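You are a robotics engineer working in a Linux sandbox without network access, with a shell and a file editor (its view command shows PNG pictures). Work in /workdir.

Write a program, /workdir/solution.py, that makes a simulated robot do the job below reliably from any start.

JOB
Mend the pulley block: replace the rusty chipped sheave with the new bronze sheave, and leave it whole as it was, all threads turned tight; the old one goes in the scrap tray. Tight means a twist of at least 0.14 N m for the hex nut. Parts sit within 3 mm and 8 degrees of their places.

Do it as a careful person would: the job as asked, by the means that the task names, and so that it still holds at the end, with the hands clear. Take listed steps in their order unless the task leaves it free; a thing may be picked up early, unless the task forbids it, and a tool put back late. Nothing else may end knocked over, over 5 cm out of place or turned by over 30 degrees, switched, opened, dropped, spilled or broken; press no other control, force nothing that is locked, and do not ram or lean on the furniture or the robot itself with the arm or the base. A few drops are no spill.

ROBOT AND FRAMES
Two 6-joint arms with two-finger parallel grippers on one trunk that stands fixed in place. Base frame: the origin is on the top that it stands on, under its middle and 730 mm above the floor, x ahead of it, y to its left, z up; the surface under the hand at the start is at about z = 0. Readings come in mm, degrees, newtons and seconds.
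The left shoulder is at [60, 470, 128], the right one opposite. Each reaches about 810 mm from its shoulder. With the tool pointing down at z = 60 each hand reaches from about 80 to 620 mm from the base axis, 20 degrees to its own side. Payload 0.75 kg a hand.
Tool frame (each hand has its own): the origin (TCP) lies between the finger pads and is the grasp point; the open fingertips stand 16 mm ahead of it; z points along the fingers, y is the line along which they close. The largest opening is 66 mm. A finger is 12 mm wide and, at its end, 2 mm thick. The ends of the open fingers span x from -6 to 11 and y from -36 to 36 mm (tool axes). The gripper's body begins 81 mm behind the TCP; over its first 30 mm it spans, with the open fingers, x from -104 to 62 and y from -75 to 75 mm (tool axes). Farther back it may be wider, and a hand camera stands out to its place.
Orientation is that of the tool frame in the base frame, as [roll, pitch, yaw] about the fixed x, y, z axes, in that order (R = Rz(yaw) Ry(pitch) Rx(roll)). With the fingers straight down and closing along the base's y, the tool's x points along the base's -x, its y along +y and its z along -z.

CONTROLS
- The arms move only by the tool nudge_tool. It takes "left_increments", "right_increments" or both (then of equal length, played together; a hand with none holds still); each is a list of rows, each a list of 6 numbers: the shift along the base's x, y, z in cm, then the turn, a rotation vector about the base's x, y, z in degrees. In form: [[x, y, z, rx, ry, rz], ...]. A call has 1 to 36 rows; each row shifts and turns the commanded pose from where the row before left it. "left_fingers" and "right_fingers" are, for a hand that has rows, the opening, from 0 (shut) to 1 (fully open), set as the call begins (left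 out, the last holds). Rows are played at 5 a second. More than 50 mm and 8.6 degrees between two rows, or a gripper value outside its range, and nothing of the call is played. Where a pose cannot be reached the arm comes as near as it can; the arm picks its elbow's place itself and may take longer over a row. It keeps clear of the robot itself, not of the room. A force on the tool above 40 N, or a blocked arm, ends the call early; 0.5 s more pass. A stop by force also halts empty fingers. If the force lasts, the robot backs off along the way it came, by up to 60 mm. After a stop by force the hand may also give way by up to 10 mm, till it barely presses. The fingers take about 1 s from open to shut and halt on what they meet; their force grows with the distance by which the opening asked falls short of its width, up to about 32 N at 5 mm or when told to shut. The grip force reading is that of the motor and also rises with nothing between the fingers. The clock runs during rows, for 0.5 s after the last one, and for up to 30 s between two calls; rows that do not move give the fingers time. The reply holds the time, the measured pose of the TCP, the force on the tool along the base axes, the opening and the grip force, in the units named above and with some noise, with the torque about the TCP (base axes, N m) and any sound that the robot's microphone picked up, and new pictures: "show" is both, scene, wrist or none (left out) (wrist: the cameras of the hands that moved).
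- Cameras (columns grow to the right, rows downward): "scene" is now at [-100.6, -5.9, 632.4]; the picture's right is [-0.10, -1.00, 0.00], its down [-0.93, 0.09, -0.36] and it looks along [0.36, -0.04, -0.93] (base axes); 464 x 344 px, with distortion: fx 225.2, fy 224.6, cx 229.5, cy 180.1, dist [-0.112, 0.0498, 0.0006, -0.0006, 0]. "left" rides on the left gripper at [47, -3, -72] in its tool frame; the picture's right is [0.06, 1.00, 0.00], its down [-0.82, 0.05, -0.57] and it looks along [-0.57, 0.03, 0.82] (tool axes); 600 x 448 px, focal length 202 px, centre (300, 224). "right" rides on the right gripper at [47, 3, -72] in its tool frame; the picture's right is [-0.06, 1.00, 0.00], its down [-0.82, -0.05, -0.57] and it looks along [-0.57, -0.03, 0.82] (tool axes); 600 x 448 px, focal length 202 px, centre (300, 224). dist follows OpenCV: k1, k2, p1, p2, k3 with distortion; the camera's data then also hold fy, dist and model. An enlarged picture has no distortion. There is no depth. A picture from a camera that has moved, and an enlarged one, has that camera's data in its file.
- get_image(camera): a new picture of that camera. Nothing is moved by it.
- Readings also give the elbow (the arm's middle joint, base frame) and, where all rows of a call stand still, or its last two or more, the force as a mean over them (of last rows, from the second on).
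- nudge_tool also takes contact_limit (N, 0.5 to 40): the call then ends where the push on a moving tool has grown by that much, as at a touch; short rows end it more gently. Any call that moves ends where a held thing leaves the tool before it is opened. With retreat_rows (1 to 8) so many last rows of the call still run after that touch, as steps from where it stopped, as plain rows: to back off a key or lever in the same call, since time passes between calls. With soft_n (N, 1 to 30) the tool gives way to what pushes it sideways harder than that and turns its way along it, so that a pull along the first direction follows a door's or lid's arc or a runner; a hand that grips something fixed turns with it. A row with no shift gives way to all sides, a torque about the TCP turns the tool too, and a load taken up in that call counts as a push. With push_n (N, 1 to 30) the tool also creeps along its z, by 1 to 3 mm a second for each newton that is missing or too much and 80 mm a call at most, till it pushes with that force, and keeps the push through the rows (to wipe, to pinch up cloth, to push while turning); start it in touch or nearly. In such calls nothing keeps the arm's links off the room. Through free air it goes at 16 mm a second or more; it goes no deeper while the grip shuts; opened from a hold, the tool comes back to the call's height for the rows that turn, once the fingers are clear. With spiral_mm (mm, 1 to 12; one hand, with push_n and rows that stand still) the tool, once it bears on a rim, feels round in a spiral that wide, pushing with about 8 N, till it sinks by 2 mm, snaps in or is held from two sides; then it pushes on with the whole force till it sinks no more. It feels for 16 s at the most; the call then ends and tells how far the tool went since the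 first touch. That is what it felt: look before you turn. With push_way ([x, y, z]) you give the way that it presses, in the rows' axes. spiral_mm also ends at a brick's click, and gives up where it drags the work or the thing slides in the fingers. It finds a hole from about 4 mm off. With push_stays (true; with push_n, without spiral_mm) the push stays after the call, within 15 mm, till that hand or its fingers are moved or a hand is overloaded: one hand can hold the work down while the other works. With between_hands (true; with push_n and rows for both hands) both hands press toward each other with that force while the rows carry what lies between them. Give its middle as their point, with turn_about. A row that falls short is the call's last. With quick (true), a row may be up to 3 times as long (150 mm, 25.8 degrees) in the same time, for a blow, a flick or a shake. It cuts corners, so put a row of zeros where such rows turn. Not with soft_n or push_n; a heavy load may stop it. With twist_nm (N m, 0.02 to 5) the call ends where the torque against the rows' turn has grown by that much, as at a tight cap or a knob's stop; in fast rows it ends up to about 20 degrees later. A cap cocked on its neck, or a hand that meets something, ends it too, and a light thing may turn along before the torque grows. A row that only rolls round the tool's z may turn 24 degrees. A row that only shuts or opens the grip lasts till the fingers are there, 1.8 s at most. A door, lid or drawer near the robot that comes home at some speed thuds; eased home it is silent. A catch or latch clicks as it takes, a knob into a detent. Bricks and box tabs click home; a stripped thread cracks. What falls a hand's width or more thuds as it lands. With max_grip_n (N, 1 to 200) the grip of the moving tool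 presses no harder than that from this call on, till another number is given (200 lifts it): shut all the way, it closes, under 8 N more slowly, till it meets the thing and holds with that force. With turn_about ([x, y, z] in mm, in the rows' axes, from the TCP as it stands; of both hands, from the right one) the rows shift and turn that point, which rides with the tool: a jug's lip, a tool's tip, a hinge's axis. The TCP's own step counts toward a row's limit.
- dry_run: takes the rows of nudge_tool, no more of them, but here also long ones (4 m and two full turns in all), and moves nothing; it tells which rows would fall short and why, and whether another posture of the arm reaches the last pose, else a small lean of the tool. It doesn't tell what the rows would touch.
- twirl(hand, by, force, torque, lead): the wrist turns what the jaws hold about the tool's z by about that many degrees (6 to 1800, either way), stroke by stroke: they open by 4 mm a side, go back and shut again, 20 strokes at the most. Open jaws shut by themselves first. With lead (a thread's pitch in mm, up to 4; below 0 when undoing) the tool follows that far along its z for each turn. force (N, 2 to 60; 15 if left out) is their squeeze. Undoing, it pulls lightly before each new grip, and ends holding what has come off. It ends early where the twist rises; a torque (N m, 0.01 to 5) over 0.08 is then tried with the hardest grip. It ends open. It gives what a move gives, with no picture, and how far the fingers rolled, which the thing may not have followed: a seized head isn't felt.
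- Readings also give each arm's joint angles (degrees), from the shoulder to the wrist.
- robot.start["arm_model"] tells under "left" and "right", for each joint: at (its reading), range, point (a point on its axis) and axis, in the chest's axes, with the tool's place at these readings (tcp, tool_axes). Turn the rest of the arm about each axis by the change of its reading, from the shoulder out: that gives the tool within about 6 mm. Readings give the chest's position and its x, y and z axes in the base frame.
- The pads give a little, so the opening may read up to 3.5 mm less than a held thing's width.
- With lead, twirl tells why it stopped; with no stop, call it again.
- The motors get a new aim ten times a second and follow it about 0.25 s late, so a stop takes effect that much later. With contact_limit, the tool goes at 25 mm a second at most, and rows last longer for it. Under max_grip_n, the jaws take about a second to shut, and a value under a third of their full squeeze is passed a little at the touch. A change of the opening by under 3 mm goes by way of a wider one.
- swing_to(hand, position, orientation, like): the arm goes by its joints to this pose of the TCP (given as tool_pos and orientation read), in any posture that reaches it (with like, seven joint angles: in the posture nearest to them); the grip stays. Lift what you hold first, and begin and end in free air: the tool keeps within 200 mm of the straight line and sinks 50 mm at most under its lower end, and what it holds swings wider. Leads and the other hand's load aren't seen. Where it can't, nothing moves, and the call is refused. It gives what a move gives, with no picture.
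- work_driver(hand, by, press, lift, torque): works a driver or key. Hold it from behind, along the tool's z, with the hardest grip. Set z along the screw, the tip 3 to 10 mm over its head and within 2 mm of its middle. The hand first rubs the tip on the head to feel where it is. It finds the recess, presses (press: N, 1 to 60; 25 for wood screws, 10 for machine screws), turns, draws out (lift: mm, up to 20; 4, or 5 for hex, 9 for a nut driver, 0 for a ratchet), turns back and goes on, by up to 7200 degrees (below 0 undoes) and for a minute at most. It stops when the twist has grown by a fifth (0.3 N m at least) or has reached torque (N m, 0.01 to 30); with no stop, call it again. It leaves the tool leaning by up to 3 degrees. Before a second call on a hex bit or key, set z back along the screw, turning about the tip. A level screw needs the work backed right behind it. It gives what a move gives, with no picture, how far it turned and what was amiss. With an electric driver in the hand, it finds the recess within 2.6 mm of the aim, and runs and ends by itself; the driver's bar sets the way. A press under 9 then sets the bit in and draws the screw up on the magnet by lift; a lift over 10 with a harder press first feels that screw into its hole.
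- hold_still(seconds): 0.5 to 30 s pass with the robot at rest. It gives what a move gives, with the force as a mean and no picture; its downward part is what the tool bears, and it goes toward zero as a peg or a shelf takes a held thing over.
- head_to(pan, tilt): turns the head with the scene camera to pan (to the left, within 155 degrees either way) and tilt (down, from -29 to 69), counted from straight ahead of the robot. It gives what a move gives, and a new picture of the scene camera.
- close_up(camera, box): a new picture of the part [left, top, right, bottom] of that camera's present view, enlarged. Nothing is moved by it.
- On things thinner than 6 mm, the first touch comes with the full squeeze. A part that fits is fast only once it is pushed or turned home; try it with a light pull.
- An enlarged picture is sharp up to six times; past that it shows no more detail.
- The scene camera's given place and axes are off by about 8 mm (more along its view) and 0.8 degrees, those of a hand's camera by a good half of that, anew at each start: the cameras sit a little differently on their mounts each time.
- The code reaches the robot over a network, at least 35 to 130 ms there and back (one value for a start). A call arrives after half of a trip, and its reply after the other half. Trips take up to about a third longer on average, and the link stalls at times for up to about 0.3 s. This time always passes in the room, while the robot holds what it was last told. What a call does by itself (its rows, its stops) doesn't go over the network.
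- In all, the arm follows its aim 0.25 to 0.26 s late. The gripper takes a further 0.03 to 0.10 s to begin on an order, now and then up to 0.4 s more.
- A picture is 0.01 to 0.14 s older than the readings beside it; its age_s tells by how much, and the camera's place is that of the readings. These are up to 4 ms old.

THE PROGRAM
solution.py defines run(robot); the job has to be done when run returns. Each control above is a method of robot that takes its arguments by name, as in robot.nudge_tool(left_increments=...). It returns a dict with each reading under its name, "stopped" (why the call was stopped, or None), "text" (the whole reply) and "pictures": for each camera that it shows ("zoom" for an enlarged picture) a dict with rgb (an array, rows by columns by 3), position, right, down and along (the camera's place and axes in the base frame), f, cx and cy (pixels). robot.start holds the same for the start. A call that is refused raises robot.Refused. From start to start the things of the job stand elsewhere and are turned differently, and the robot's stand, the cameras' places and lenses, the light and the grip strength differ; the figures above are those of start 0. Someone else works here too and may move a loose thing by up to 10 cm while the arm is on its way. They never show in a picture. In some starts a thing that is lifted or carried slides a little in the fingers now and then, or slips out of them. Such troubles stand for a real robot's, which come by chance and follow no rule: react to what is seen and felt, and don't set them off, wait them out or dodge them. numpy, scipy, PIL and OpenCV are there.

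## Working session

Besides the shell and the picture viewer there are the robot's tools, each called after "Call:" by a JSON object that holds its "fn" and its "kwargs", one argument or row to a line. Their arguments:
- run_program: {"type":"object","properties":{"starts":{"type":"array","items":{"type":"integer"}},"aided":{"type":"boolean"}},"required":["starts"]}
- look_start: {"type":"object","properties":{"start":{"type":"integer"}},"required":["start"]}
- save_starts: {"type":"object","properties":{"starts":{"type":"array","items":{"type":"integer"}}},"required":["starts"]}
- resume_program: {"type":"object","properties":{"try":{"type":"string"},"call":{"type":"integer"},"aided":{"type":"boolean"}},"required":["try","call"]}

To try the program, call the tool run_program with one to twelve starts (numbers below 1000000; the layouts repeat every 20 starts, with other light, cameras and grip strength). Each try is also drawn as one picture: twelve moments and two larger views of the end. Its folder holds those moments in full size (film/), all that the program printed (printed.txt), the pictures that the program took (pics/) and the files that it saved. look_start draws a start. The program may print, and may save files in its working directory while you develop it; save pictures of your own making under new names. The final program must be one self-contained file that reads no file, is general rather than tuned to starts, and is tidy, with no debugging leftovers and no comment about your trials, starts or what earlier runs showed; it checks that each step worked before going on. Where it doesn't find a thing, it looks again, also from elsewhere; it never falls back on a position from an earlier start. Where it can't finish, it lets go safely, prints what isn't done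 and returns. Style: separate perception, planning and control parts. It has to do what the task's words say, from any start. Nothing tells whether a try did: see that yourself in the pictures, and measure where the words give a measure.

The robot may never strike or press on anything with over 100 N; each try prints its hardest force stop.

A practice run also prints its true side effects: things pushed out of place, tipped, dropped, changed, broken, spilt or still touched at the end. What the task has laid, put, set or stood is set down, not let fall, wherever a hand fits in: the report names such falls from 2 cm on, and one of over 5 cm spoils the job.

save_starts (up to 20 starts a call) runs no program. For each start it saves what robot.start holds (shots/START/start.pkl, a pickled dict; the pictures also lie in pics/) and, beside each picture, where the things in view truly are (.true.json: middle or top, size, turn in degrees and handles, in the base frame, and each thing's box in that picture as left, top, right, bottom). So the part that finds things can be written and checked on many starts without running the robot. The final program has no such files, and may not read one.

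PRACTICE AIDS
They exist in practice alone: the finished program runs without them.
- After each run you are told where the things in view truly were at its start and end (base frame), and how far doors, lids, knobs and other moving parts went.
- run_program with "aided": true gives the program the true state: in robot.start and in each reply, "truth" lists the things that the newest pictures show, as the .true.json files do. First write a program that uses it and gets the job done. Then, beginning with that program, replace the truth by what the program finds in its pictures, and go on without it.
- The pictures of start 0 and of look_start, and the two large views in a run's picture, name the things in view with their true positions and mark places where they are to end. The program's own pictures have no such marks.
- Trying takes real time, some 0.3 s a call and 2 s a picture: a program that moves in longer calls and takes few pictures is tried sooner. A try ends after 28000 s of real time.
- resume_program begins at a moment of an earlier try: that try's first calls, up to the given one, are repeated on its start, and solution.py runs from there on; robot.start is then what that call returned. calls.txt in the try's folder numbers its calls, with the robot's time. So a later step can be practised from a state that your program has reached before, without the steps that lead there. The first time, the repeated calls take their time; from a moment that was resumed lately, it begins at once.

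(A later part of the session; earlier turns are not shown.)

Call:
{"fn": "run_program", "kwargs": {
  "starts": [0,1,2,3,4,5,6,7,8,10,11,12],
  "aided": true
}}

```text
start 0: the program ran to its end; ended at 0 s after 0 calls; force stops 0; side effects: none; picture: runs/013_start0/film.png
truly, at the start (base frame, mm): hook block middle [125.0, 39.0, 26.0], turned -77.0 degrees; new bronze sheave middle [305.0, -16.0, 10.0], turned -66.0 degrees; upper cheek middle [112.0, 84.0, 35.0], turned -77.0 degrees; scrap top [190.0, -181.0, 4.0], turned -59.0 degrees; pulley block leaflet middle [552.0, 92.0, 133.0], turned -89.0 degrees; scrap tray middle [190.0, -181.0, 13.0], turned -59.0 degrees; spanner middle [336.0, 217.0, 4.0], turned -6.0 degrees
truly, at the end (base frame, mm): hook block middle [125.0, 39.0, 26.0], turned -77.0 degrees; new bronze sheave middle [305.0, -16.0, 10.0], turned -66.0 degrees; upper cheek middle [112.0, 84.0, 35.0], turned -77.0 degrees; scrap top [190.0, -181.0, 4.0], turned -59.0 degrees; pulley block leaflet middle [552.0, 92.0, 133.0], turned -89.0 degrees; scrap tray middle [190.0, -181.0, 13.0], turned -59.0 degrees; spanner middle [336.0, 217.0, 4.0], turned -6.0 degrees
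Traceback (most recent call last):
AttributeError: 'Block' object has no attribute 'block'

start 1: the program ran to its end; ended at 0 s after 0 calls; force stops 0; side effects: none; picture: runs/013_start1/film.png
truly, at the start (base frame, mm): hook block middle [324.0, -54.0, 26.0], turned -117.0 degrees; new bronze sheave middle [199.0, 251.0, 10.0], turned 140.0 degrees; upper cheek middle [344.0, -11.0, 35.0], turned -117.0 degrees; hex nut middle [365.0, 29.0, 44.0], turned -117.0 degrees; hex nut middle [323.0, -52.0, 44.0], turned -117.0 degrees; rusty chipped sheave middle [344.0, -12.0, 17.0], turned -117.0 degrees; scrap top [115.0, -251.0, 4.0], turned -52.0 degrees; spanner middle [300.0, 147.0, 4.0], turned 0.0 degrees; scrap tray middle [115.0, -251.0, 13.0], turned -52.0 degrees; pulley block leaflet middle [610.0, -55.0, 133.0], turned -98.0 degrees
truly, at the end (base frame, mm): hook block middle [324.0, -54.0, 26.0], turned -117.0 degrees; new bronze sheave middle [199.0, 251.0, 10.0], turned 140.0 degrees; upper cheek middle [344.0, -11.0, 35.0], turned -117.0 degrees; hex nut middle [365.0, 29.0, 44.0], turned -117.0 degrees; hex nut middle [323.0, -52.0, 44.0], turned -117.0 degrees; rusty chipped sheave middle [344.0, -12.0, 17.0], turned -117.0 degrees; scrap top [115.0, -251.0, 4.0], turned -52.0 degrees; spanner middle [300.0, 147.0, 4.0], turned 0.0 degrees; scrap tray middle [115.0, -251.0, 13.0], turned -52.0 degrees; pulley block leaflet middle [610.0, -55.0, 133.0], turned -98.0 degrees
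Traceback (most recent call last):
AttributeError: 'Block' object has no attribute 'block'

start 2: the program ran to its end; ended at 0 s after 0 calls; force stops 0; side effects: none; picture: runs/013_start2/film.png
truly, at the start (base frame, mm): hook block middle [328.0, -68.0, 26.0], turned -128.0 degrees; new bronze sheave middle [106.0, 302.0, 10.0], turned -116.0 degrees; upper cheek middle [355.0, -30.0, 35.0], turned -128.0 degrees; hex nut middle [383.0, 7.0, 44.0], turned -128.0 degrees; hex nut middle [326.0, -66.0, 44.0], turned -128.0 degrees; rusty chipped sheave middle [355.0, -30.0, 17.0], turned -128.0 degrees; scrap top [211.0, -272.0, 4.0], turned -104.0 degrees; spanner middle [261.0, 132.0, 4.0], turned 35.0 degrees; scrap tray middle [211.0, -272.0, 13.0], turned -104.0 degrees; pulley block leaflet middle [611.0, -107.0, 133.0], turned -108.0 degrees
truly, at the end (base frame, mm): hook block middle [328.0, -68.0, 26.0], turned -128.0 degrees; new bronze sheave middle [106.0, 302.0, 10.0], turned -116.0 degrees; upper cheek middle [355.0, -30.0, 35.0], turned -128.0 degrees; hex nut middle [383.0, 7.0, 44.0], turned -128.0 degrees; hex nut middle [326.0, -66.0, 44.0], turned -128.0 degrees; rusty chipped sheave middle [355.0, -30.0, 17.0], turned -128.0 degrees; scrap top [211.0, -272.0, 4.0], turned -104.0 degrees; spanner middle [261.0, 132.0, 4.0], turned 35.0 degrees; scrap tray middle [211.0, -272.0, 13.0], turned -104.0 degrees; pulley block leaflet middle [611.0, -107.0, 133.0], turned -108.0 degrees
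Traceback (most recent call last):
AttributeError: 'Block' object has no attribute 'block'

start 3: the program ran to its end; ended at 0 s after 0 calls; force stops 0; side effects: none; picture: runs/013_start3/film.png
truly, at the start (base frame, mm): hook block middle [218.0, -81.0, 26.0], turned -92.0 degrees; new bronze sheave middle [270.0, 229.0, 10.0], turned -125.0 degrees; upper cheek middle [218.0, -35.0, 35.0], turned -92.0 degrees; hex nut middle [220.0, 11.0, 44.0], turned -92.0 degrees; hex nut middle [216.0, -81.0, 44.0], turned -92.0 degrees; rusty chipped sheave middle [218.0, -35.0, 17.0], turned -92.0 degrees; scrap top [355.0, -228.0, 4.0], turned -82.0 degrees; spanner middle [340.0, 72.0, 4.0], turned 5.0 degrees; scrap tray middle [355.0, -228.0, 13.0], turned -82.0 degrees; pulley block leaflet middle [576.0, -107.0, 133.0], turned -81.0 degrees
truly, at the end (base frame, mm): hook block middle [218.0, -81.0, 26.0], turned -92.0 degrees; new bronze sheave middle [270.0, 229.0, 10.0], turned -125.0 degrees; upper cheek middle [218.0, -35.0, 35.0], turned -92.0 degrees; hex nut middle [220.0, 11.0, 44.0], turned -92.0 degrees; hex nut middle [216.0, -81.0, 44.0], turned -92.0 degrees; rusty chipped sheave middle [218.0, -35.0, 17.0], turned -92.0 degrees; scrap top [355.0, -228.0, 4.0], turned -82.0 degrees; spanner middle [340.0, 72.0, 4.0], turned 5.0 degrees; scrap tray middle [355.0, -228.0, 13.0], turned -82.0 degrees; pulley block leaflet middle [576.0, -107.0, 133.0], turned -81.0 degrees
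Traceback (most recent call last):
AttributeError: 'Block' object has no attribute 'block'

start 4: the program ran to its end; ended at 0 s after 0 calls; force stops 0; side effects: none; picture: runs/013_start4/film.png
truly, at the start (base frame, mm): hook block middle [223.0, -68.0, 26.0], turned -54.0 degrees; new bronze sheave middle [196.0, 257.0, 10.0], turned -131.0 degrees; upper cheek middle [195.0, -31.0, 35.0], turned -54.0 degrees; hex nut middle [222.0, -68.0, 44.0], turned -54.0 degrees; scrap top [194.0, -282.0, 4.0], turned -74.0 degrees; pulley block leaflet middle [489.0, 10.0, 133.0], turned -92.0 degrees; spanner middle [262.0, 127.0, 4.0], turned 7.0 degrees; scrap tray middle [194.0, -282.0, 13.0], turned -74.0 degrees
truly, at the end (base frame, mm): hook block middle [223.0, -68.0, 26.0], turned -54.0 degrees; new bronze sheave middle [196.0, 257.0, 10.0], turned -131.0 degrees; upper cheek middle [195.0, -31.0, 35.0], turned -54.0 degrees; hex nut middle [222.0, -68.0, 44.0], turned -54.0 degrees; scrap top [194.0, -282.0, 4.0], turned -74.0 degrees; pulley block leaflet middle [489.0, 10.0, 133.0], turned -92.0 degrees; spanner middle [262.0, 127.0, 4.0], turned 7.0 degrees; scrap tray middle [194.0, -282.0, 13.0], turned -74.0 degrees
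Traceback (most recent call last):
AttributeError: 'Block' object has no attribute 'block'

start 5: the program ran to its end; ended at 0 s after 0 calls; force stops 0; side effects: none; picture: runs/013_start5/film.png
truly, at the start (base frame, mm): hook block middle [173.0, 77.0, 26.0], turned -87.0 degrees; new bronze sheave middle [320.0, 94.0, 10.0], turned 106.0 degrees; upper cheek middle [169.0, 123.0, 35.0], turned -87.0 degrees; rusty chipped sheave middle [169.0, 123.0, 17.0], turned -87.0 degrees; scrap top [339.0, -123.0, 4.0], turned -124.0 degrees; scrap tray middle [339.0, -123.0, 13.0], turned -124.0 degrees; spanner middle [315.0, 274.0, 4.0], turned -4.0 degrees; pulley block leaflet middle [671.0, 131.0, 133.0], turned -98.0 degrees
truly, at the end (base frame, mm): hook block middle [173.0, 77.0, 26.0], turned -87.0 degrees; new bronze sheave middle [320.0, 94.0, 10.0], turned 106.0 degrees; upper cheek middle [169.0, 123.0, 35.0], turned -87.0 degrees; rusty chipped sheave middle [169.0, 123.0, 17.0], turned -87.0 degrees; scrap top [339.0, -123.0, 4.0], turned -124.0 degrees; scrap tray middle [339.0, -123.0, 13.0], turned -124.0 degrees; spanner middle [315.0, 274.0, 4.0], turned -4.0 degrees; pulley block leaflet middle [671.0, 131.0, 133.0], turned -98.0 degrees
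Traceback (most recent call last):
AttributeError: 'Block' object has no attribute 'block'

start 6: the program ran to its end; ended at 0 s after 0 calls; force stops 0; side effects: none; picture: runs/013_start6/film.png
truly, at the start (base frame, mm): hook block middle [253.0, 7.0, 26.0], turned -148.0 degrees; new bronze sheave middle [186.0, 282.0, 10.0], turned -28.0 degrees; upper cheek middle [292.0, 33.0, 35.0], turned -148.0 degrees; hex nut middle [331.0, 58.0, 44.0], turned -148.0 degrees; hex nut middle [253.0, 9.0, 44.0], turned -148.0 degrees; rusty chipped sheave middle [292.0, 33.0, 17.0], turned -148.0 degrees; scrap top [289.0, -268.0, 4.0], turned -105.0 degrees; spanner middle [257.0, 145.0, 4.0], turned 10.0 degrees; scrap tray middle [289.0, -268.0, 13.0], turned -105.0 degrees; pulley block leaflet middle [608.0, -13.0, 133.0], turned -99.0 degrees
truly, at the end (base frame, mm): hook block middle [253.0, 7.0, 26.0], turned -148.0 degrees; new bronze sheave middle [186.0, 282.0, 10.0], turned -28.0 degrees; upper cheek middle [292.0, 33.0, 35.0], turned -148.0 degrees; hex nut middle [331.0, 58.0, 44.0], turned -148.0 degrees; hex nut middle [253.0, 9.0, 44.0], turned -148.0 degrees; rusty chipped sheave middle [292.0, 33.0, 17.0], turned -148.0 degrees; scrap top [289.0, -268.0, 4.0], turned -105.0 degrees; spanner middle [257.0, 145.0, 4.0], turned 10.0 degrees; scrap tray middle [289.0, -268.0, 13.0], turned -105.0 degrees; pulley block leaflet middle [608.0, -13.0, 133.0], turned -99.0 degrees
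Traceback (most recent call last):
AttributeError: 'Block' object has no attribute 'block'

start 7: the program ran to its end; ended at 0 s after 0 calls; force stops 0; side effects: none; picture: runs/013_start7/film.png
truly, at the start (base frame, mm): hook block middle [383.0, 5.0, 26.0], turned -57.0 degrees; new bronze sheave middle [244.0, 367.0, 10.0], turned 128.0 degrees; upper cheek middle [356.0, 43.0, 35.0], turned -57.0 degrees; hex nut middle [331.0, 82.0, 44.0], turned -57.0 degrees; hex nut middle [381.0, 4.0, 44.0], turned -57.0 degrees; rusty chipped sheave middle [356.0, 43.0, 17.0], turned -57.0 degrees; scrap top [239.0, -224.0, 4.0], turned -98.0 degrees; spanner middle [303.0, 234.0, 4.0], turned 38.0 degrees; scrap tray middle [239.0, -224.0, 13.0], turned -98.0 degrees; pulley block leaflet middle [650.0, 102.0, 133.0], turned -86.0 degrees
truly, at the end (base frame, mm): hook block middle [383.0, 5.0, 26.0], turned -57.0 degrees; new bronze sheave middle [244.0, 367.0, 10.0], turned 128.0 degrees; upper cheek middle [356.0, 43.0, 35.0], turned -57.0 degrees; hex nut middle [331.0, 82.0, 44.0], turned -57.0 degrees; hex nut middle [381.0, 4.0, 44.0], turned -57.0 degrees; rusty chipped sheave middle [356.0, 43.0, 17.0], turned -57.0 degrees; scrap top [239.0, -224.0, 4.0], turned -98.0 degrees; spanner middle [303.0, 234.0, 4.0], turned 38.0 degrees; scrap tray middle [239.0, -224.0, 13.0], turned -98.0 degrees; pulley block leaflet middle [650.0, 102.0, 133.0], turned -86.0 degrees
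Traceback (most recent call last):
AttributeError: 'Block' object has no attribute 'block'

start 8: the program ran to its end; ended at 0 s after 0 calls; force stops 0; side effects: none; picture: runs/013_start8/film.png
truly, at the start (base frame, mm): hook block middle [406.0, -119.0, 26.0], turned -99.0 degrees; new bronze sheave middle [301.0, 128.0, 10.0], turned -165.0 degrees; upper cheek middle [411.0, -73.0, 35.0], turned -99.0 degrees; hex nut middle [418.0, -27.0, 44.0], turned -99.0 degrees; hex nut middle [404.0, -118.0, 44.0], turned -99.0 degrees; rusty chipped sheave middle [411.0, -73.0, 17.0], turned -99.0 degrees; scrap top [184.0, -128.0, 4.0], turned -84.0 degrees; spanner middle [221.0, 39.0, 4.0], turned -5.0 degrees; scrap tray middle [184.0, -128.0, 13.0], turned -84.0 degrees; pulley block leaflet middle [631.0, -243.0, 133.0], turned -76.0 degrees
truly, at the end (base frame, mm): hook block middle [406.0, -119.0, 26.0], turned -99.0 degrees; new bronze sheave middle [301.0, 128.0, 10.0], turned -165.0 degrees; upper cheek middle [411.0, -73.0, 35.0], turned -99.0 degrees; hex nut middle [418.0, -27.0, 44.0], turned -99.0 degrees; hex nut middle [404.0, -118.0, 44.0], turned -99.0 degrees; rusty chipped sheave middle [411.0, -73.0, 17.0], turned -99.0 degrees; scrap top [184.0, -128.0, 4.0], turned -84.0 degrees; spanner middle [221.0, 39.0, 4.0], turned -5.0 degrees; scrap tray middle [184.0, -128.0, 13.0], turned -84.0 degrees; pulley block leaflet middle [631.0, -243.0, 133.0], turned -76.0 degrees
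Traceback (most recent call last):
AttributeError: 'Block' object has no attribute 'block'

start 10: the program ran to its end; ended at 0 s after 0 calls; force stops 0; side effects: none; picture: runs/013_start10/film.png
truly, at the start (base frame, mm): hook block middle [207.0, 92.0, 26.0], turned -92.0 degrees; new bronze sheave middle [316.0, 58.0, 10.0], turned -137.0 degrees; upper cheek middle [207.0, 138.0, 35.0], turned -92.0 degrees; hex nut middle [208.0, 184.0, 44.0], turned -92.0 degrees; hex nut middle [205.0, 92.0, 44.0], turned -92.0 degrees; scrap top [156.0, -143.0, 4.0], turned -78.0 degrees; spanner middle [356.0, 254.0, 4.0], turned -23.0 degrees; scrap tray middle [156.0, -143.0, 13.0], turned -78.0 degrees; hank of rope middle [670.0, 530.0, 44.0], turned -78.0 degrees; pulley block leaflet middle [616.0, 107.0, 133.0], turned -94.0 degrees
truly, at the end (base frame, mm): hook block middle [207.0, 92.0, 26.0], turned -92.0 degrees; new bronze sheave middle [316.0, 58.0, 10.0], turned -137.0 degrees; upper cheek middle [207.0, 138.0, 35.0], turned -92.0 degrees; hex nut middle [208.0, 184.0, 44.0], turned -92.0 degrees; hex nut middle [205.0, 92.0, 44.0], turned -92.0 degrees; scrap top [156.0, -143.0, 4.0], turned -78.0 degrees; spanner middle [356.0, 254.0, 4.0], turned -23.0 degrees; scrap tray middle [156.0, -143.0, 13.0], turned -78.0 degrees; hank of rope middle [670.0, 530.0, 44.0], turned -78.0 degrees; pulley block leaflet middle [616.0, 107.0, 133.0], turned -94.0 degrees
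Traceback (most recent call last):
AttributeError: 'Block' object has no attribute 'block'

start 11: the program ran to its end; ended at 0 s after 0 calls; force stops 0; side effects: none; picture: runs/013_start11/film.png
truly, at the start (base frame, mm): hook block middle [311.0, -17.0, 26.0], turned -40.0 degrees; new bronze sheave middle [109.0, 208.0, 10.0], turned 139.0 degrees; upper cheek middle [274.0, 12.0, 35.0], turned -40.0 degrees; hex nut middle [239.0, 41.0, 44.0], turned -40.0 degrees; hex nut middle [309.0, -18.0, 44.0], turned -40.0 degrees; rusty chipped sheave middle [274.0, 12.0, 17.0], turned -40.0 degrees; scrap top [240.0, -238.0, 4.0], turned -117.0 degrees; spanner middle [330.0, 195.0, 4.0], turned 29.0 degrees; scrap tray middle [240.0, -238.0, 13.0], turned -117.0 degrees; pulley block leaflet middle [645.0, -64.0, 133.0], turned -98.0 degrees
truly, at the end (base frame, mm): hook block middle [311.0, -17.0, 26.0], turned -40.0 degrees; new bronze sheave middle [109.0, 208.0, 10.0], turned 139.0 degrees; upper cheek middle [274.0, 12.0, 35.0], turned -40.0 degrees; hex nut middle [239.0, 41.0, 44.0], turned -40.0 degrees; hex nut middle [309.0, -18.0, 44.0], turned -40.0 degrees; rusty chipped sheave middle [274.0, 12.0, 17.0], turned -40.0 degrees; scrap top [240.0, -238.0, 4.0], turned -117.0 degrees; spanner middle [330.0, 195.0, 4.0], turned 29.0 degrees; scrap tray middle [240.0, -238.0, 13.0], turned -117.0 degrees; pulley block leaflet middle [645.0, -64.0, 133.0], turned -98.0 degrees
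Traceback (most recent call last):
AttributeError: 'Block' object has no attribute 'block'

start 12: the program ran to its end; ended at 0 s after 0 calls; force stops 0; side effects: none; picture: runs/013_start12/film.png
truly, at the start (base frame, mm): hook block middle [183.0, -25.0, 26.0], turned -59.0 degrees; new bronze sheave middle [283.0, 248.0, 10.0], turned 114.0 degrees; upper cheek middle [157.0, 14.0, 35.0], turned -59.0 degrees; scrap top [228.0, -217.0, 4.0], turned -88.0 degrees; scrap tray middle [228.0, -217.0, 13.0], turned -88.0 degrees; pulley block leaflet middle [535.0, -149.0, 133.0], turned -110.0 degrees; spanner middle [235.0, 160.0, 4.0], turned -1.0 degrees
truly, at the end (base frame, mm): hook block middle [183.0, -25.0, 26.0], turned -59.0 degrees; new bronze sheave middle [283.0, 248.0, 10.0], turned 114.0 degrees; upper cheek middle [157.0, 14.0, 35.0], turned -59.0 degrees; scrap top [228.0, -217.0, 4.0], turned -88.0 degrees; scrap tray middle [228.0, -217.0, 13.0], turned -88.0 degrees; pulley block leaflet middle [535.0, -149.0, 133.0], turned -110.0 degrees; spanner middle [235.0, 160.0, 4.0], turned -1.0 degrees
Traceback (most recent call last):
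AttributeError: 'Block' object has no attribute 'block'
```

```bash
cd /workdir && wc -l src/* && cat src/50_job.py src/40_hand.py
```

```text
    5 src/00_header.py
  138 src/10_geometry.py
  195 src/20_vision.py
  148 src/22_shapes.py
  103 src/23_things.py
  253 src/24_handcam.py
  100 src/27_planning.py
  257 src/30_arm.py
  387 src/40_hand.py
  125 src/50_job.py
 1711 total


# ======================================================================================
# The job
# ======================================================================================

class Job:
    """The steps of the repair. Each starts from a fresh look at the table, and is repeated if it fails."""

    ATTEMPTS = 5

    def __init__(self, robot):
        self.link = Link(robot)
        self.scene = Scene(self.link)
        self.block = self.scene.block
        self.hands = [Hand(self.link, side, self.block) for side in ("left", "right")]

    def steps(self):
        scene = self.scene
        return ([(f"take off the {part.name}", self.take_off, part) for part in (*scene.nuts, scene.cheek)]
                + [(f"put the {scene.old.name} in the {scene.tray.name}", self.scrap, scene.old)]
                + [(f"put on the {part.name}", self.put_on, part) for part in (scene.new, scene.cheek)]
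                + [(f"screw the {nut.name} tight", self.screw_on, nut) for nut in scene.nuts])

    def find(self, *things):
        """Finds the block and these things anew; those that the head does not see, with the hands' cameras."""
        for thing in self.scene.survey([self.block] + [thing for thing in things if not getattr(thing, "mounted", False)]):
            if not any(hand.search(thing) for hand in self.hands):
                raise Trouble(f"the {thing.name} is nowhere to be seen")

    def lay_aside(self, hand, hands):
        """Lays the part in hand on a free spot that is handy for these hands."""
        place = hand.arm.tool @ hand.grip
        hand.lay_down(free_spot(self.scene, hand.held, place[:3, 3], heading(place), [other.arm for other in hands]))

    def fetch(self, part, goal):
        """Gets the part into a hand that reaches goal, if need be by way of the other hand and the table."""
        places = [self.block.place_of(part)[:3, 3], goal[:3, 3]]
        hand = nearest_hand(self.hands, places)
        giver, taker = (nearest_hand(self.hands, [place]) for place in places)
        if spare_reach(hand.arm, places) < 22 and giver is not taker:
            giver.take(part)
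            self.lay_aside(giver, self.hands)
            giver.park()
            self.find(part)
            hand = taker
        hand.take(part)
        return hand

    def take_off(self, part):
        self.find(part)
        if part.mounted:
            hand = nearest_hand(self.hands, [self.block.place_of(part)[:3, 3]])
            hand.unscrew(part) if isinstance(part, Nut) else hand.take(part)
            self.lay_aside(hand, [hand])

    def scrap(self, part):
        tray = self.scene.tray
        self.find(part, tray)
        if not tray.holds(part):
            self.fetch(part, tray.pose).lay_in(tray)
            self.park()
            self.find(part, tray)
        if not tray.holds(part):
            raise Trouble(f"the {part.name} is not in the {tray.name}")

    def put_on(self, part):
        self.find(part)
        if not part.mounted:
            self.fetch(part, self.block.pose).slide_on()

    def screw_on(self, nut):
        self.find(nut)
        seat = self.block.pose @ nut.seat
        hand = nearest_hand(self.hands, [seat[:3, 3]])
        if not nut.mounted:
            hand = self.fetch(nut, seat)
            hand.start_nut()
        elif nut.lift > 4:  # its thread has not taken well
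            hand.unscrew(nut)
            hand.start_nut()
        else:
            hand.reach_for_nut(nut, 1)
            hand.shut_on(nut)
        hand.screw_down(nut)

    def park(self):
        for hand in self.hands:
            hand.park()

    def clear_hands(self):
        """Lays down whatever is still held, and takes both hands away."""
        for hand in self.hands:
            if hand.held and (hand.held.mounted or hand.arm.opening < 4):
                hand.let_go()
            elif hand.held:
                self.lay_aside(hand, [hand])
            elif hand.arm.tool[2, 3] < LOOK_HEIGHT - 12 or hand.arm.opening < 20:
                hand.withdraw()
        self.park()

    def attempt(self, name, step, part):
        """Tells whether the step could be done."""
        for _ in range(self.ATTEMPTS):
            try:
                self.clear_hands()
                print("STEP", name, self.link.readings["clock"])
                step(part)
                return True
            except Trouble as trouble:
                print(f"While trying to {name}: {trouble}.")
        return False

    def run(self):
        for hand in self.hands:
            hand.arm.synchronise()
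        steps = self.steps()
        while steps and self.attempt(*steps[0]):
            steps.pop(0)
        self.clear_hands()
        print("Not done: " + "; ".join(name for name, _, _ in steps) + "." if steps else "The pulley block is mended.")


def run(robot):
    Job(robot).run()

class Hand:
    """An arm with its camera: takes parts, lays them down, fits them on the block and turns nuts."""

    # N m as read, of which some 0.04 is the wrist's own friction: what is aimed at, and the least that will do
    AMPLE_TWIST, LEAST_TWIST = 0.25, 0.2

    def __init__(self, link, side, scene):
        self.arm = Arm(link, side)
        self.camera = HandCamera(link, self.arm)
        self.scene, self.block = scene, scene.block
        self.held, self.grip = None, None  # a part, and its pose in the tool's frame
        self.rest = np.array([300.0, np.sign(self.arm.chain.shoulder[1]) * 390, 220.0])

    # -- moving and looking --

    def move(self, target, step=35.0, **options):
        if not self.arm.move(target, step, **options) or np.linalg.norm(difference(target, self.arm.tool)[:3]) > 25:
            raise Trouble(f"the {self.arm.side} arm was stopped on its way")

    def travel(self, target, **options):
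        """Goes to target over everything on the table; with a part, no higher than is needed."""
        points = route(self.arm, target[:3, 3])
        if self.held:
            points[:, 2] = [self.grip[2, 3] + carry_height(self.held, point, self.block) for point in points]
            self.rise(points[0, 2] - 5, 5.0)
        self.move(target, 25.0 if self.held else 40.0, via=points, **options)

    def rise(self, height, step=12.0):
        """Goes straight up until the tool is at this height."""
        tool = self.arm.tool
        if tool[2, 3] < height - 2:
            self.move(within_reach(self.arm, raised(tool, height - tool[2, 3])), step, free=False)

    def park(self):
        """Takes the empty hand out of the other's way and out of the scene camera's view."""
        if distance(self.arm.tool[:3, 3], self.rest) > 40:
            self.rise(LOOK_HEIGHT - 8)
            roll = np.clip(self.arm.angles[5], -160 * DEG, 160 * DEG)
            self.travel(pointing_down(self.rest, self.rest[2], heading_for(self.arm, self.rest, roll)))

    def search(self, thing):
        """Looks for the thing from a few places above the table. Tells whether it was found."""
        places = [(x, np.sign(self.rest[1]) * 130) for x in (170, 330)]
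        if thing.pose is not None and distance(thing.pose[:3, 3], self.arm.chain.shoulder) < 600:
            places.insert(0, np.clip(thing.pose[:2, 3], (170, -250), (330, 250)))
        found = False
        while places and not found:
            self.travel(within_reach(self.arm, pointing_down(places.pop(0), 170.0, 0.0)), opening=FULL_OPENING)
            found = self.scene.search(self.camera, self.camera.picture(), thing)
        self.park()
        return found

    def sees(self, thing, shape, region, doubt, yaw_doubt):
        """Looks for the thing near its known pose, past whatever is held, and updates that pose."""
        view = self.camera.look_at(region)
        if self.held and shape is not nearest_stud_outline:
            view.hide(cv2.convexHull(view.project(self.held.hull(self.arm.tool @ self.grip)).astype(np.float32))[:, 0])
        found = self.camera.locate(view, shape, thing.pose, doubt, min(yaw_doubt, thing.period / 2))
        if found is not None:
            thing.pose = found
        return found is not None

    def look(self, thing, doubt=4.0):
        for span in doubt, doubt + 25:
            yaw_doubt = min(15 * DEG, span * DEG) if thing.radius > 20 else np.pi
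            if self.sees(thing, thing.outline, thing.surroundings(thing.pose, span + 4), span, yaw_doubt):
                return
        raise Trouble(f"the {thing.name} is not where it was")

    def approach(self, part, yaw):
        """Brings the empty hand from its rest to above the part, and finds the part with its own camera."""
        thing = self.block if part.mounted else part
        target = within_reach(self.arm, pointing_down(self.block.place_of(part)[:3, 3], LOOK_HEIGHT, yaw))
        angles = self.arm.angles_for(target)
        if angles is not None and abs(angles[5] - self.arm.command[5]) > 90 * DEG:
            self.arm.roll(angles[5] - self.arm.command[5])
        self.travel(target, opening=FULL_OPENING)
        expected, doubt = thing.pose, 18.0 if self.camera.calibrated else 35.0
        if not self.camera.calibrated:
            self.camera.calibrate()
        self.look(thing, doubt)
        thing.pose = self.arm.shift_frame(expected[:2, 3] - thing.pose[:2, 3]) @ thing.pose

    def hover(self, part, yaw):
        """Goes from above the part to just over it, and looks again."""
        target = raised(part.grasp(self.block.place_of(part), yaw), part.height + 7 - part.grip_height * (not part.mounted))
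        self.move(target, 12.0, via=[(*target[:2, 3], max(target[2, 3], LOOK_HEIGHT - 8))], opening=part.opening)
        self.look(self.block if part.mounted else part)

    def straddle(self, part, yaw):
        """Lowers the open fingers to either side of the part."""
        target = part.grasp(self.block.place_of(part), yaw)
        self.arm.settle(raised(target, self.arm.tool[2, 3] - target[2, 3]), (part.opening - part.width) / 4, 4.0, 3 * DEG)
        self.move(target, 5.0)
        self.look(self.block if part.mounted else part)
        self.arm.settle(part.grasp(self.block.place_of(part), yaw), part.grip_play, 0.8)

    # -- taking and laying down --

    def shut_on(self, part):
        if abs(self.arm.set_fingers(0) - part.width) > 3.2:
            self.arm.set_fingers(max(part.opening, self.arm.opening + 8))
            raise Trouble(f"the fingers did not shut on the {part.name}")

    def hold(self, part, place):
        """Notes that the part at place is now in the fingers, which have centred it and squared it up."""
        tool = self.arm.tool
        reversed_ = len(part.turns_on_seat) == 1 and abs(wrap(heading(place) - heading(tool))) > np.pi / 2
        self.grip = inverse(tool) @ level(place[:3, 3], heading(tool) + np.pi * reversed_, place[2, 3])
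        self.grip[1, 3] = 0.0
        self.held, self.arm.load = part, part.weight

    def check_grip(self):
        """Measures how the part sits in the fingers."""
        if abs(self.arm.opening - self.held.width) > 5:
            raise Trouble(f"the {self.held.name} has slipped")
        grip = self.camera.in_hand(self.held, self.grip)
        if grip is None:
            raise Trouble(f"the {self.held.name} has shifted in the fingers")
        self.grip = grip

    def take(self, part):
        """Lifts a part off the table or off the block."""
        place = self.block.place_of(part)
        turns = (0.0, np.pi) if part.mounted else np.arange(0, 2 * np.pi, 30 * DEG)
        turn = handiest(self.arm, turns, lambda turn: part.grasp(place, heading(place) + turn),
                        hindrance=lambda tool: finger_hindrance(self.scene.table, part, tool))
        yaw = heading(part.grasp(place, heading(place) + turn))
        self.approach(part, yaw)
        self.hover(part, yaw)
        self.straddle(part, yaw)
        self.shut_on(part)
        part.pose = self.block.place_of(part)
        self.hold(part, part.pose)
        self.rise(self.grip[2, 3] + carry_height(part, part.pose[:3, 3], self.block), 4.0 if part.mounted else 10.0)
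        if part.mounted and (self.arm.tool @ self.grip)[2, 3] < STUD_TOP + 4:
            raise Trouble(f"the {part.name} does not come off")
        part.mounted = False
        self.check_grip()

    def let_go(self):
        """Opens the fingers where the part now rests, and leaves it."""
        part, place = self.held, self.arm.tool @ self.grip
        self.held, self.arm.load = None, 0.0
        part.pose = level(place[:3, 3], heading(place))
        self.withdraw()

    def withdraw(self):
        """Ends any pressing, opens the fingers a little and takes them straight up."""
        self.arm.relax()
        self.arm.set_fingers(max(self.arm.opening + 12, 30))
        self.rise(LOOK_HEIGHT - 8)

    def set_down(self, place):
        """Lowers the held part onto the surface at place, until it bears on it, and lets go."""
        self.move(raised(place, 5.0) @ inverse(self.grip), 10.0)
        for _ in range(4):
            height = self.arm.tool[2, 3]
            depth = max(0.0, (self.arm.tool @ self.grip)[2, 3] - place[2, 3]) + 4.5
            self.arm.sink(depth)
            if height - self.arm.tool[2, 3] < depth - 2.5:
                break
        self.let_go()

    def carry(self, place):
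        """Carries the held part to above place."""
        height = carry_height(self.held, place[:3, 3], self.block) - place[2, 3]
        self.travel(within_reach(self.arm, raised(place, height) @ inverse(self.grip)))
        self.check_grip()

    def lay_down(self, spot):
        if self.held.period < np.pi:
            spot = level(spot[:3, 3], heading_for(self.arm, spot[:3, 3], np.clip(self.arm.angles[5], -2.5, 2.5)))
        self.carry(spot)
        self.set_down(spot)

    def lay_in(self, tray):
        def place(turn):
            return tray.pose @ level((0, 0), turn, TRAY_FLOOR)

        turn = handiest(self.arm, np.arange(45, 360, 90) * DEG, lambda turn: place(turn) @ inverse(self.grip),
                        self.arm.angles[5])
        self.carry(place(turn))
        self.look(tray, 25.0)
        self.carry(place(turn))
        self.look(tray)
        self.set_down(place(turn))

    # -- fitting parts on the block --

    def tool_over_seat(self, turn, height):
        """The tool's pose that holds the part level over its seat, its underside at this height."""
        return self.block.pose @ level(self.held.seat[:3, 3], turn, height) @ inverse(self.grip)

    def look_past_held(self):
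        """Refreshes the block's pose with the part over it. The cheek hides all but the stud under its hole."""
        if not isinstance(self.held, Cheek):
            self.look(self.block)
            return
        end = np.sign(apply(inverse(self.block.pose), self.camera.pose[:3, 3])[0])
        stud = self.block.pose @ pose((end * STUD_X, 0, STUD_TOP))
        self.sees(self.block, nearest_stud_outline, box_around(stud, 8, 8, 0), 2.0, 0.0)

    def look_from_beside(self, turn):
        """Finds the block from a place where the held cheek does not hide it."""
        over = self.tool_over_seat(turn, CARRY_HIGH)
        self.travel(max((over @ pose((-22, y, 0)) for y in (-66, 66)),
                        key=lambda tool: min(self.arm.spare_reach(tool), distance(tool[:3, 3], MAST) - 120)))
        self.check_grip()
        self.look(self.block, 15.0)

    def line_up(self, turn):
        """Holds the part a few mm over the posts with its holes in line with them. Returns the gap."""
        part, arm = self.held, self.arm
        if isinstance(part, Cheek):
            self.look_from_beside(turn)
            self.move(within_reach(arm, self.tool_over_seat(turn, CARRY_HIGH)), 15.0)
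        else:
            self.carry(self.block.pose @ level(part.seat[:3, 3], turn))
            self.look(self.block, 15.0)
        target = arm.above(self.tool_over_seat(turn, part.entry), 4.5)
        self.move(target, 5.0, via=[(*target[:2, 3], arm.tool[2, 3] - 3)])
        tolerance = np.r_[0.3, 0.3, 1.5, 1.3 * DEG, 1.3 * DEG, (0.4 if len(part.holes) > 1 else 2.0) * DEG]
        for trims in range(11):
            self.look_past_held()
            entry = self.tool_over_seat(turn, part.entry)
            gap = arm.tool[2, 3] - entry[2, 3]
            misses = apply(arm.above(entry, gap) @ self.grip, part.holes) - apply(arm.tool @ self.grip, part.holes)
            if np.linalg.norm(misses[:, :2], axis=1).max() < 0.5 + 0.05 * trims and gap < 7.5 and tilt(arm.tool @ self.grip) < 2 * DEG:
                return gap
            arm.trim(arm.above(entry, np.clip(gap, 3.5, 5.0)), tolerance)
        raise Trouble(f"the {part.name} could not be lined up")

    def start_on_posts(self, roll=0.0):
        """Puts the held part over the tips of its posts. Returns its turn on the seat."""
        part = self.held
        turn = handiest(self.arm, part.turns_on_seat, lambda turn: self.tool_over_seat(turn, part.entry), roll)
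        for _ in range(4):
            self.arm.sink(self.line_up(turn) + 5.5, press=True)
            print("entered", part.entry - (self.arm.tool @ self.grip)[2, 3])
            if (self.arm.tool @ self.grip)[2, 3] < part.entry - 1.5:
                return turn
            self.rise(self.grip[2, 3] + CARRY_HIGH, 5.0)
        raise Trouble(f"the {part.name} does not go on")

    def slide_on(self):
        """Slides the held sheave or cheek down to its seat and lets go."""
        part, turn = self.held, self.start_on_posts()
        for _ in range(3):
            self.arm.move(self.tool_over_seat(turn, part.seat[2, 3] - 2), 2.5, free=False)
            print("slid", (self.arm.tool @ self.grip)[2, 3] - part.seat[2, 3])
            if (self.arm.tool @ self.grip)[2, 3] < part.seat[2, 3] + 2:
                part.mounted = True
                return self.let_go()
            self.arm.load = 0.0
        raise Trouble(f"the {part.name} sticks above its seat")

    # -- turning nuts --

    def measure_nut(self, nut):
        """Sees how high the mounted nut stands, and how it is turned."""
        found = self.camera.on_stud(self.block.place_of(nut), nut.lift)
        if found is None:
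            raise Trouble(f"the {nut.name} is not seen on its stud")
        print("lift", nut.lift, found[2, 3] - NUT_SEAT)
        nut.lift = float(np.clip(found[2, 3] - NUT_SEAT, 0.0, nut.THREAD))
        nut.seat = level(nut.seat[:3, 3], heading(found) - heading(self.block.pose), NUT_SEAT)

    def reach_for_nut(self, nut, sense):
        """Puts the open fingers round a mounted nut, with the wrist ready to turn in this sense."""
        place = self.block.place_of(nut)
        low, high = roll_range(self.arm, nut.grasp(place, 0.0))
        yaw = heading_for(self.arm, place[:3, 3], (low if sense > 0 else high) + sense * 36 * DEG)
        self.approach(nut, yaw)
        self.hover(nut, yaw)
        self.measure_nut(nut)
        self.straddle(nut, yaw)

    def stroke(self, nut, end, step=23.5 * DEG, **options):
        """Turns the gripped nut until the wrist is at end, following the thread. Tells whether it got there."""
        start, height, lift = self.arm.angles[5], nut.grip_height, nut.lift
        nut.lift = min(nut.THREAD, lift - (end - start) / (2 * np.pi) * nut.PITCH)
        done = self.arm.roll(end - self.arm.command[5], nut.grip_height - height, step, **options)
        nut.lift = min(nut.THREAD, lift - (self.arm.angles[5] - start) / (2 * np.pi) * nut.PITCH)
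        print("stroke", done, round(nut.lift, 2), self.arm.tool[2, 3].round(1), round(self.arm.angles[5] / DEG, 1), round(self.arm.twist, 3), self.arm.opening)
        return done

    def regrip(self, nut, end, recentre):
        """Opens, turns the wrist by whole flats toward end and shuts on the nut again."""
        arm = self.arm
        arm.set_fingers(22)
        arm.roll(np.trunc((end - arm.command[5]) / nut.period) * nut.period)
        if recentre:
            self.look(self.block)
            self.measure_nut(nut)
            target = nut.grasp(self.block.place_of(nut), heading(arm.tool))
            miss = arm.fingertip_miss(target)
            print("recentre", miss[:3], miss[3:] / DEG)
            if np.hypot(*miss[:2]) > 1.3 or abs(miss[2]) > (1.5 if nut.lift > 1.5 else 0.8):
                arm.set_fingers(nut.opening)
                arm.settle(pointing_down(target[:3, 3], target[2, 3], heading(arm.tool)), 0.8, 0.7, 2 * DEG)
        self.shut_on(nut)

    def unscrew(self, nut):
        """Turns a nut off its stud and lifts it."""
        arm = self.arm
        self.reach_for_nut(nut, -1)
        low, high = roll_range(arm, arm.tool)
        self.shut_on(nut)
        self.stroke(nut, arm.command[5] - 12 * DEG, 3 * DEG)
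        remaining = (nut.THREAD - nut.lift) / nut.PITCH * 2 * np.pi + 240 * DEG
        for count in range(30):
            end = max(low, arm.command[5] - remaining)
            remaining -= arm.command[5] - end
            if not self.stroke(nut, end):
                raise Trouble(f"the {nut.name} does not turn")
            if remaining < 10 * DEG:
                break
            self.regrip(nut, high, count % 3 == 0 or remaining < high - low)
        nut.pose = raised(self.block.place_of(nut), nut.THREAD)
        self.hold(nut, nut.pose)
        height = arm.tool[2, 3]
        self.rise(height + 15, 3.0)
        if arm.tool[2, 3] < height + 9:
            raise Trouble(f"the {nut.name} does not come off")
        nut.mounted = False
        self.check_grip()

    def start_nut(self):
        """Sets the held nut on its stud and gives it its first turn."""
        nut = self.held
        self.start_on_posts(-100 * DEG)
        nut.mounted, nut.lift, self.held = True, nut.THREAD, None
        self.stroke(nut, roll_range(self.arm, self.arm.tool)[1], 15 * DEG, twist_nm=0.12)
        self.arm.relax()

    def run_down(self, nut, end):
        """One stroke down the thread: fast while the nut is well above the cheek. Tells whether it ran freely."""
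        free_run = (nut.lift - 1.2) / nut.PITCH * 2 * np.pi
        if free_run > 20 * DEG:
            return self.stroke(nut, min(end, self.arm.command[5] + free_run), twist_nm=0.12)
        return self.stroke(nut, end, 4.5 * DEG, twist_nm=0.075)

    def tighten(self):
        """Turns the seated nut on in small steps, bearing down so that the block stays put. Returns the twist reached.

        Fingertips that rub on the cheek would add to the reading, so it counts only while they are clear of it.
        """
        arm, width, twists = self.arm, self.arm.opening, [0.0, 0.0]
        arm.sink(9 * (distance(arm.tool[:3, 3], arm.chain.shoulder) / 430) ** 2, press=True)
        while len(twists) < 8 and np.mean(twists[-2:]) < self.AMPLE_TWIST and arm.opening < width + 0.7:
            turned = arm.roll((2.0 if twists[-1] > self.AMPLE_TWIST else 4.0) * DEG)
            print("tighten", round(arm.command[5] / DEG, 1), round(arm.angles[5] / DEG, 1), round(arm.twist, 3), arm.opening, arm.reading("wrist_force"), arm.tool[2, 3].round(1))
            if not turned or arm.tool[2, 3] < NUT_SEAT + FINGERTIP + 1.2:
                break
            twists.append(arm.twist)
        arm.relax()
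        return np.mean(twists[-2:])

    def screw_down(self, nut):
        """Runs the gripped nut down its thread, tightens it and leaves it."""
        arm = self.arm
        low, high = roll_range(arm, arm.tool)
        seated, jams, enough = False, 0, self.AMPLE_TWIST
        for count in range(30):
            spent = arm.command[5] > high - 30 * DEG
            if spent or seated:
                self.regrip(nut, low if spent else arm.command[5], count % 3 == 0 or nut.lift < 3)
            if not seated:
                stopped = not self.run_down(nut, high)
                seated = stopped and nut.lift < 1.5
                jams = jams + 1 if stopped and not seated else 0
                if jams == 3:
                    break
                continue
            twist = self.tighten()
            if twist >= enough:
                self.withdraw()
                self.look(self.block, 10.0)
                self.measure_nut(nut)
                if nut.lift < 2:
                    return
                break
            seated = twist > 0.12
            enough = max(self.LEAST_TWIST, enough - 0.02 * seated)
        raise Trouble(f"the {nut.name} does not come down tight")
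```

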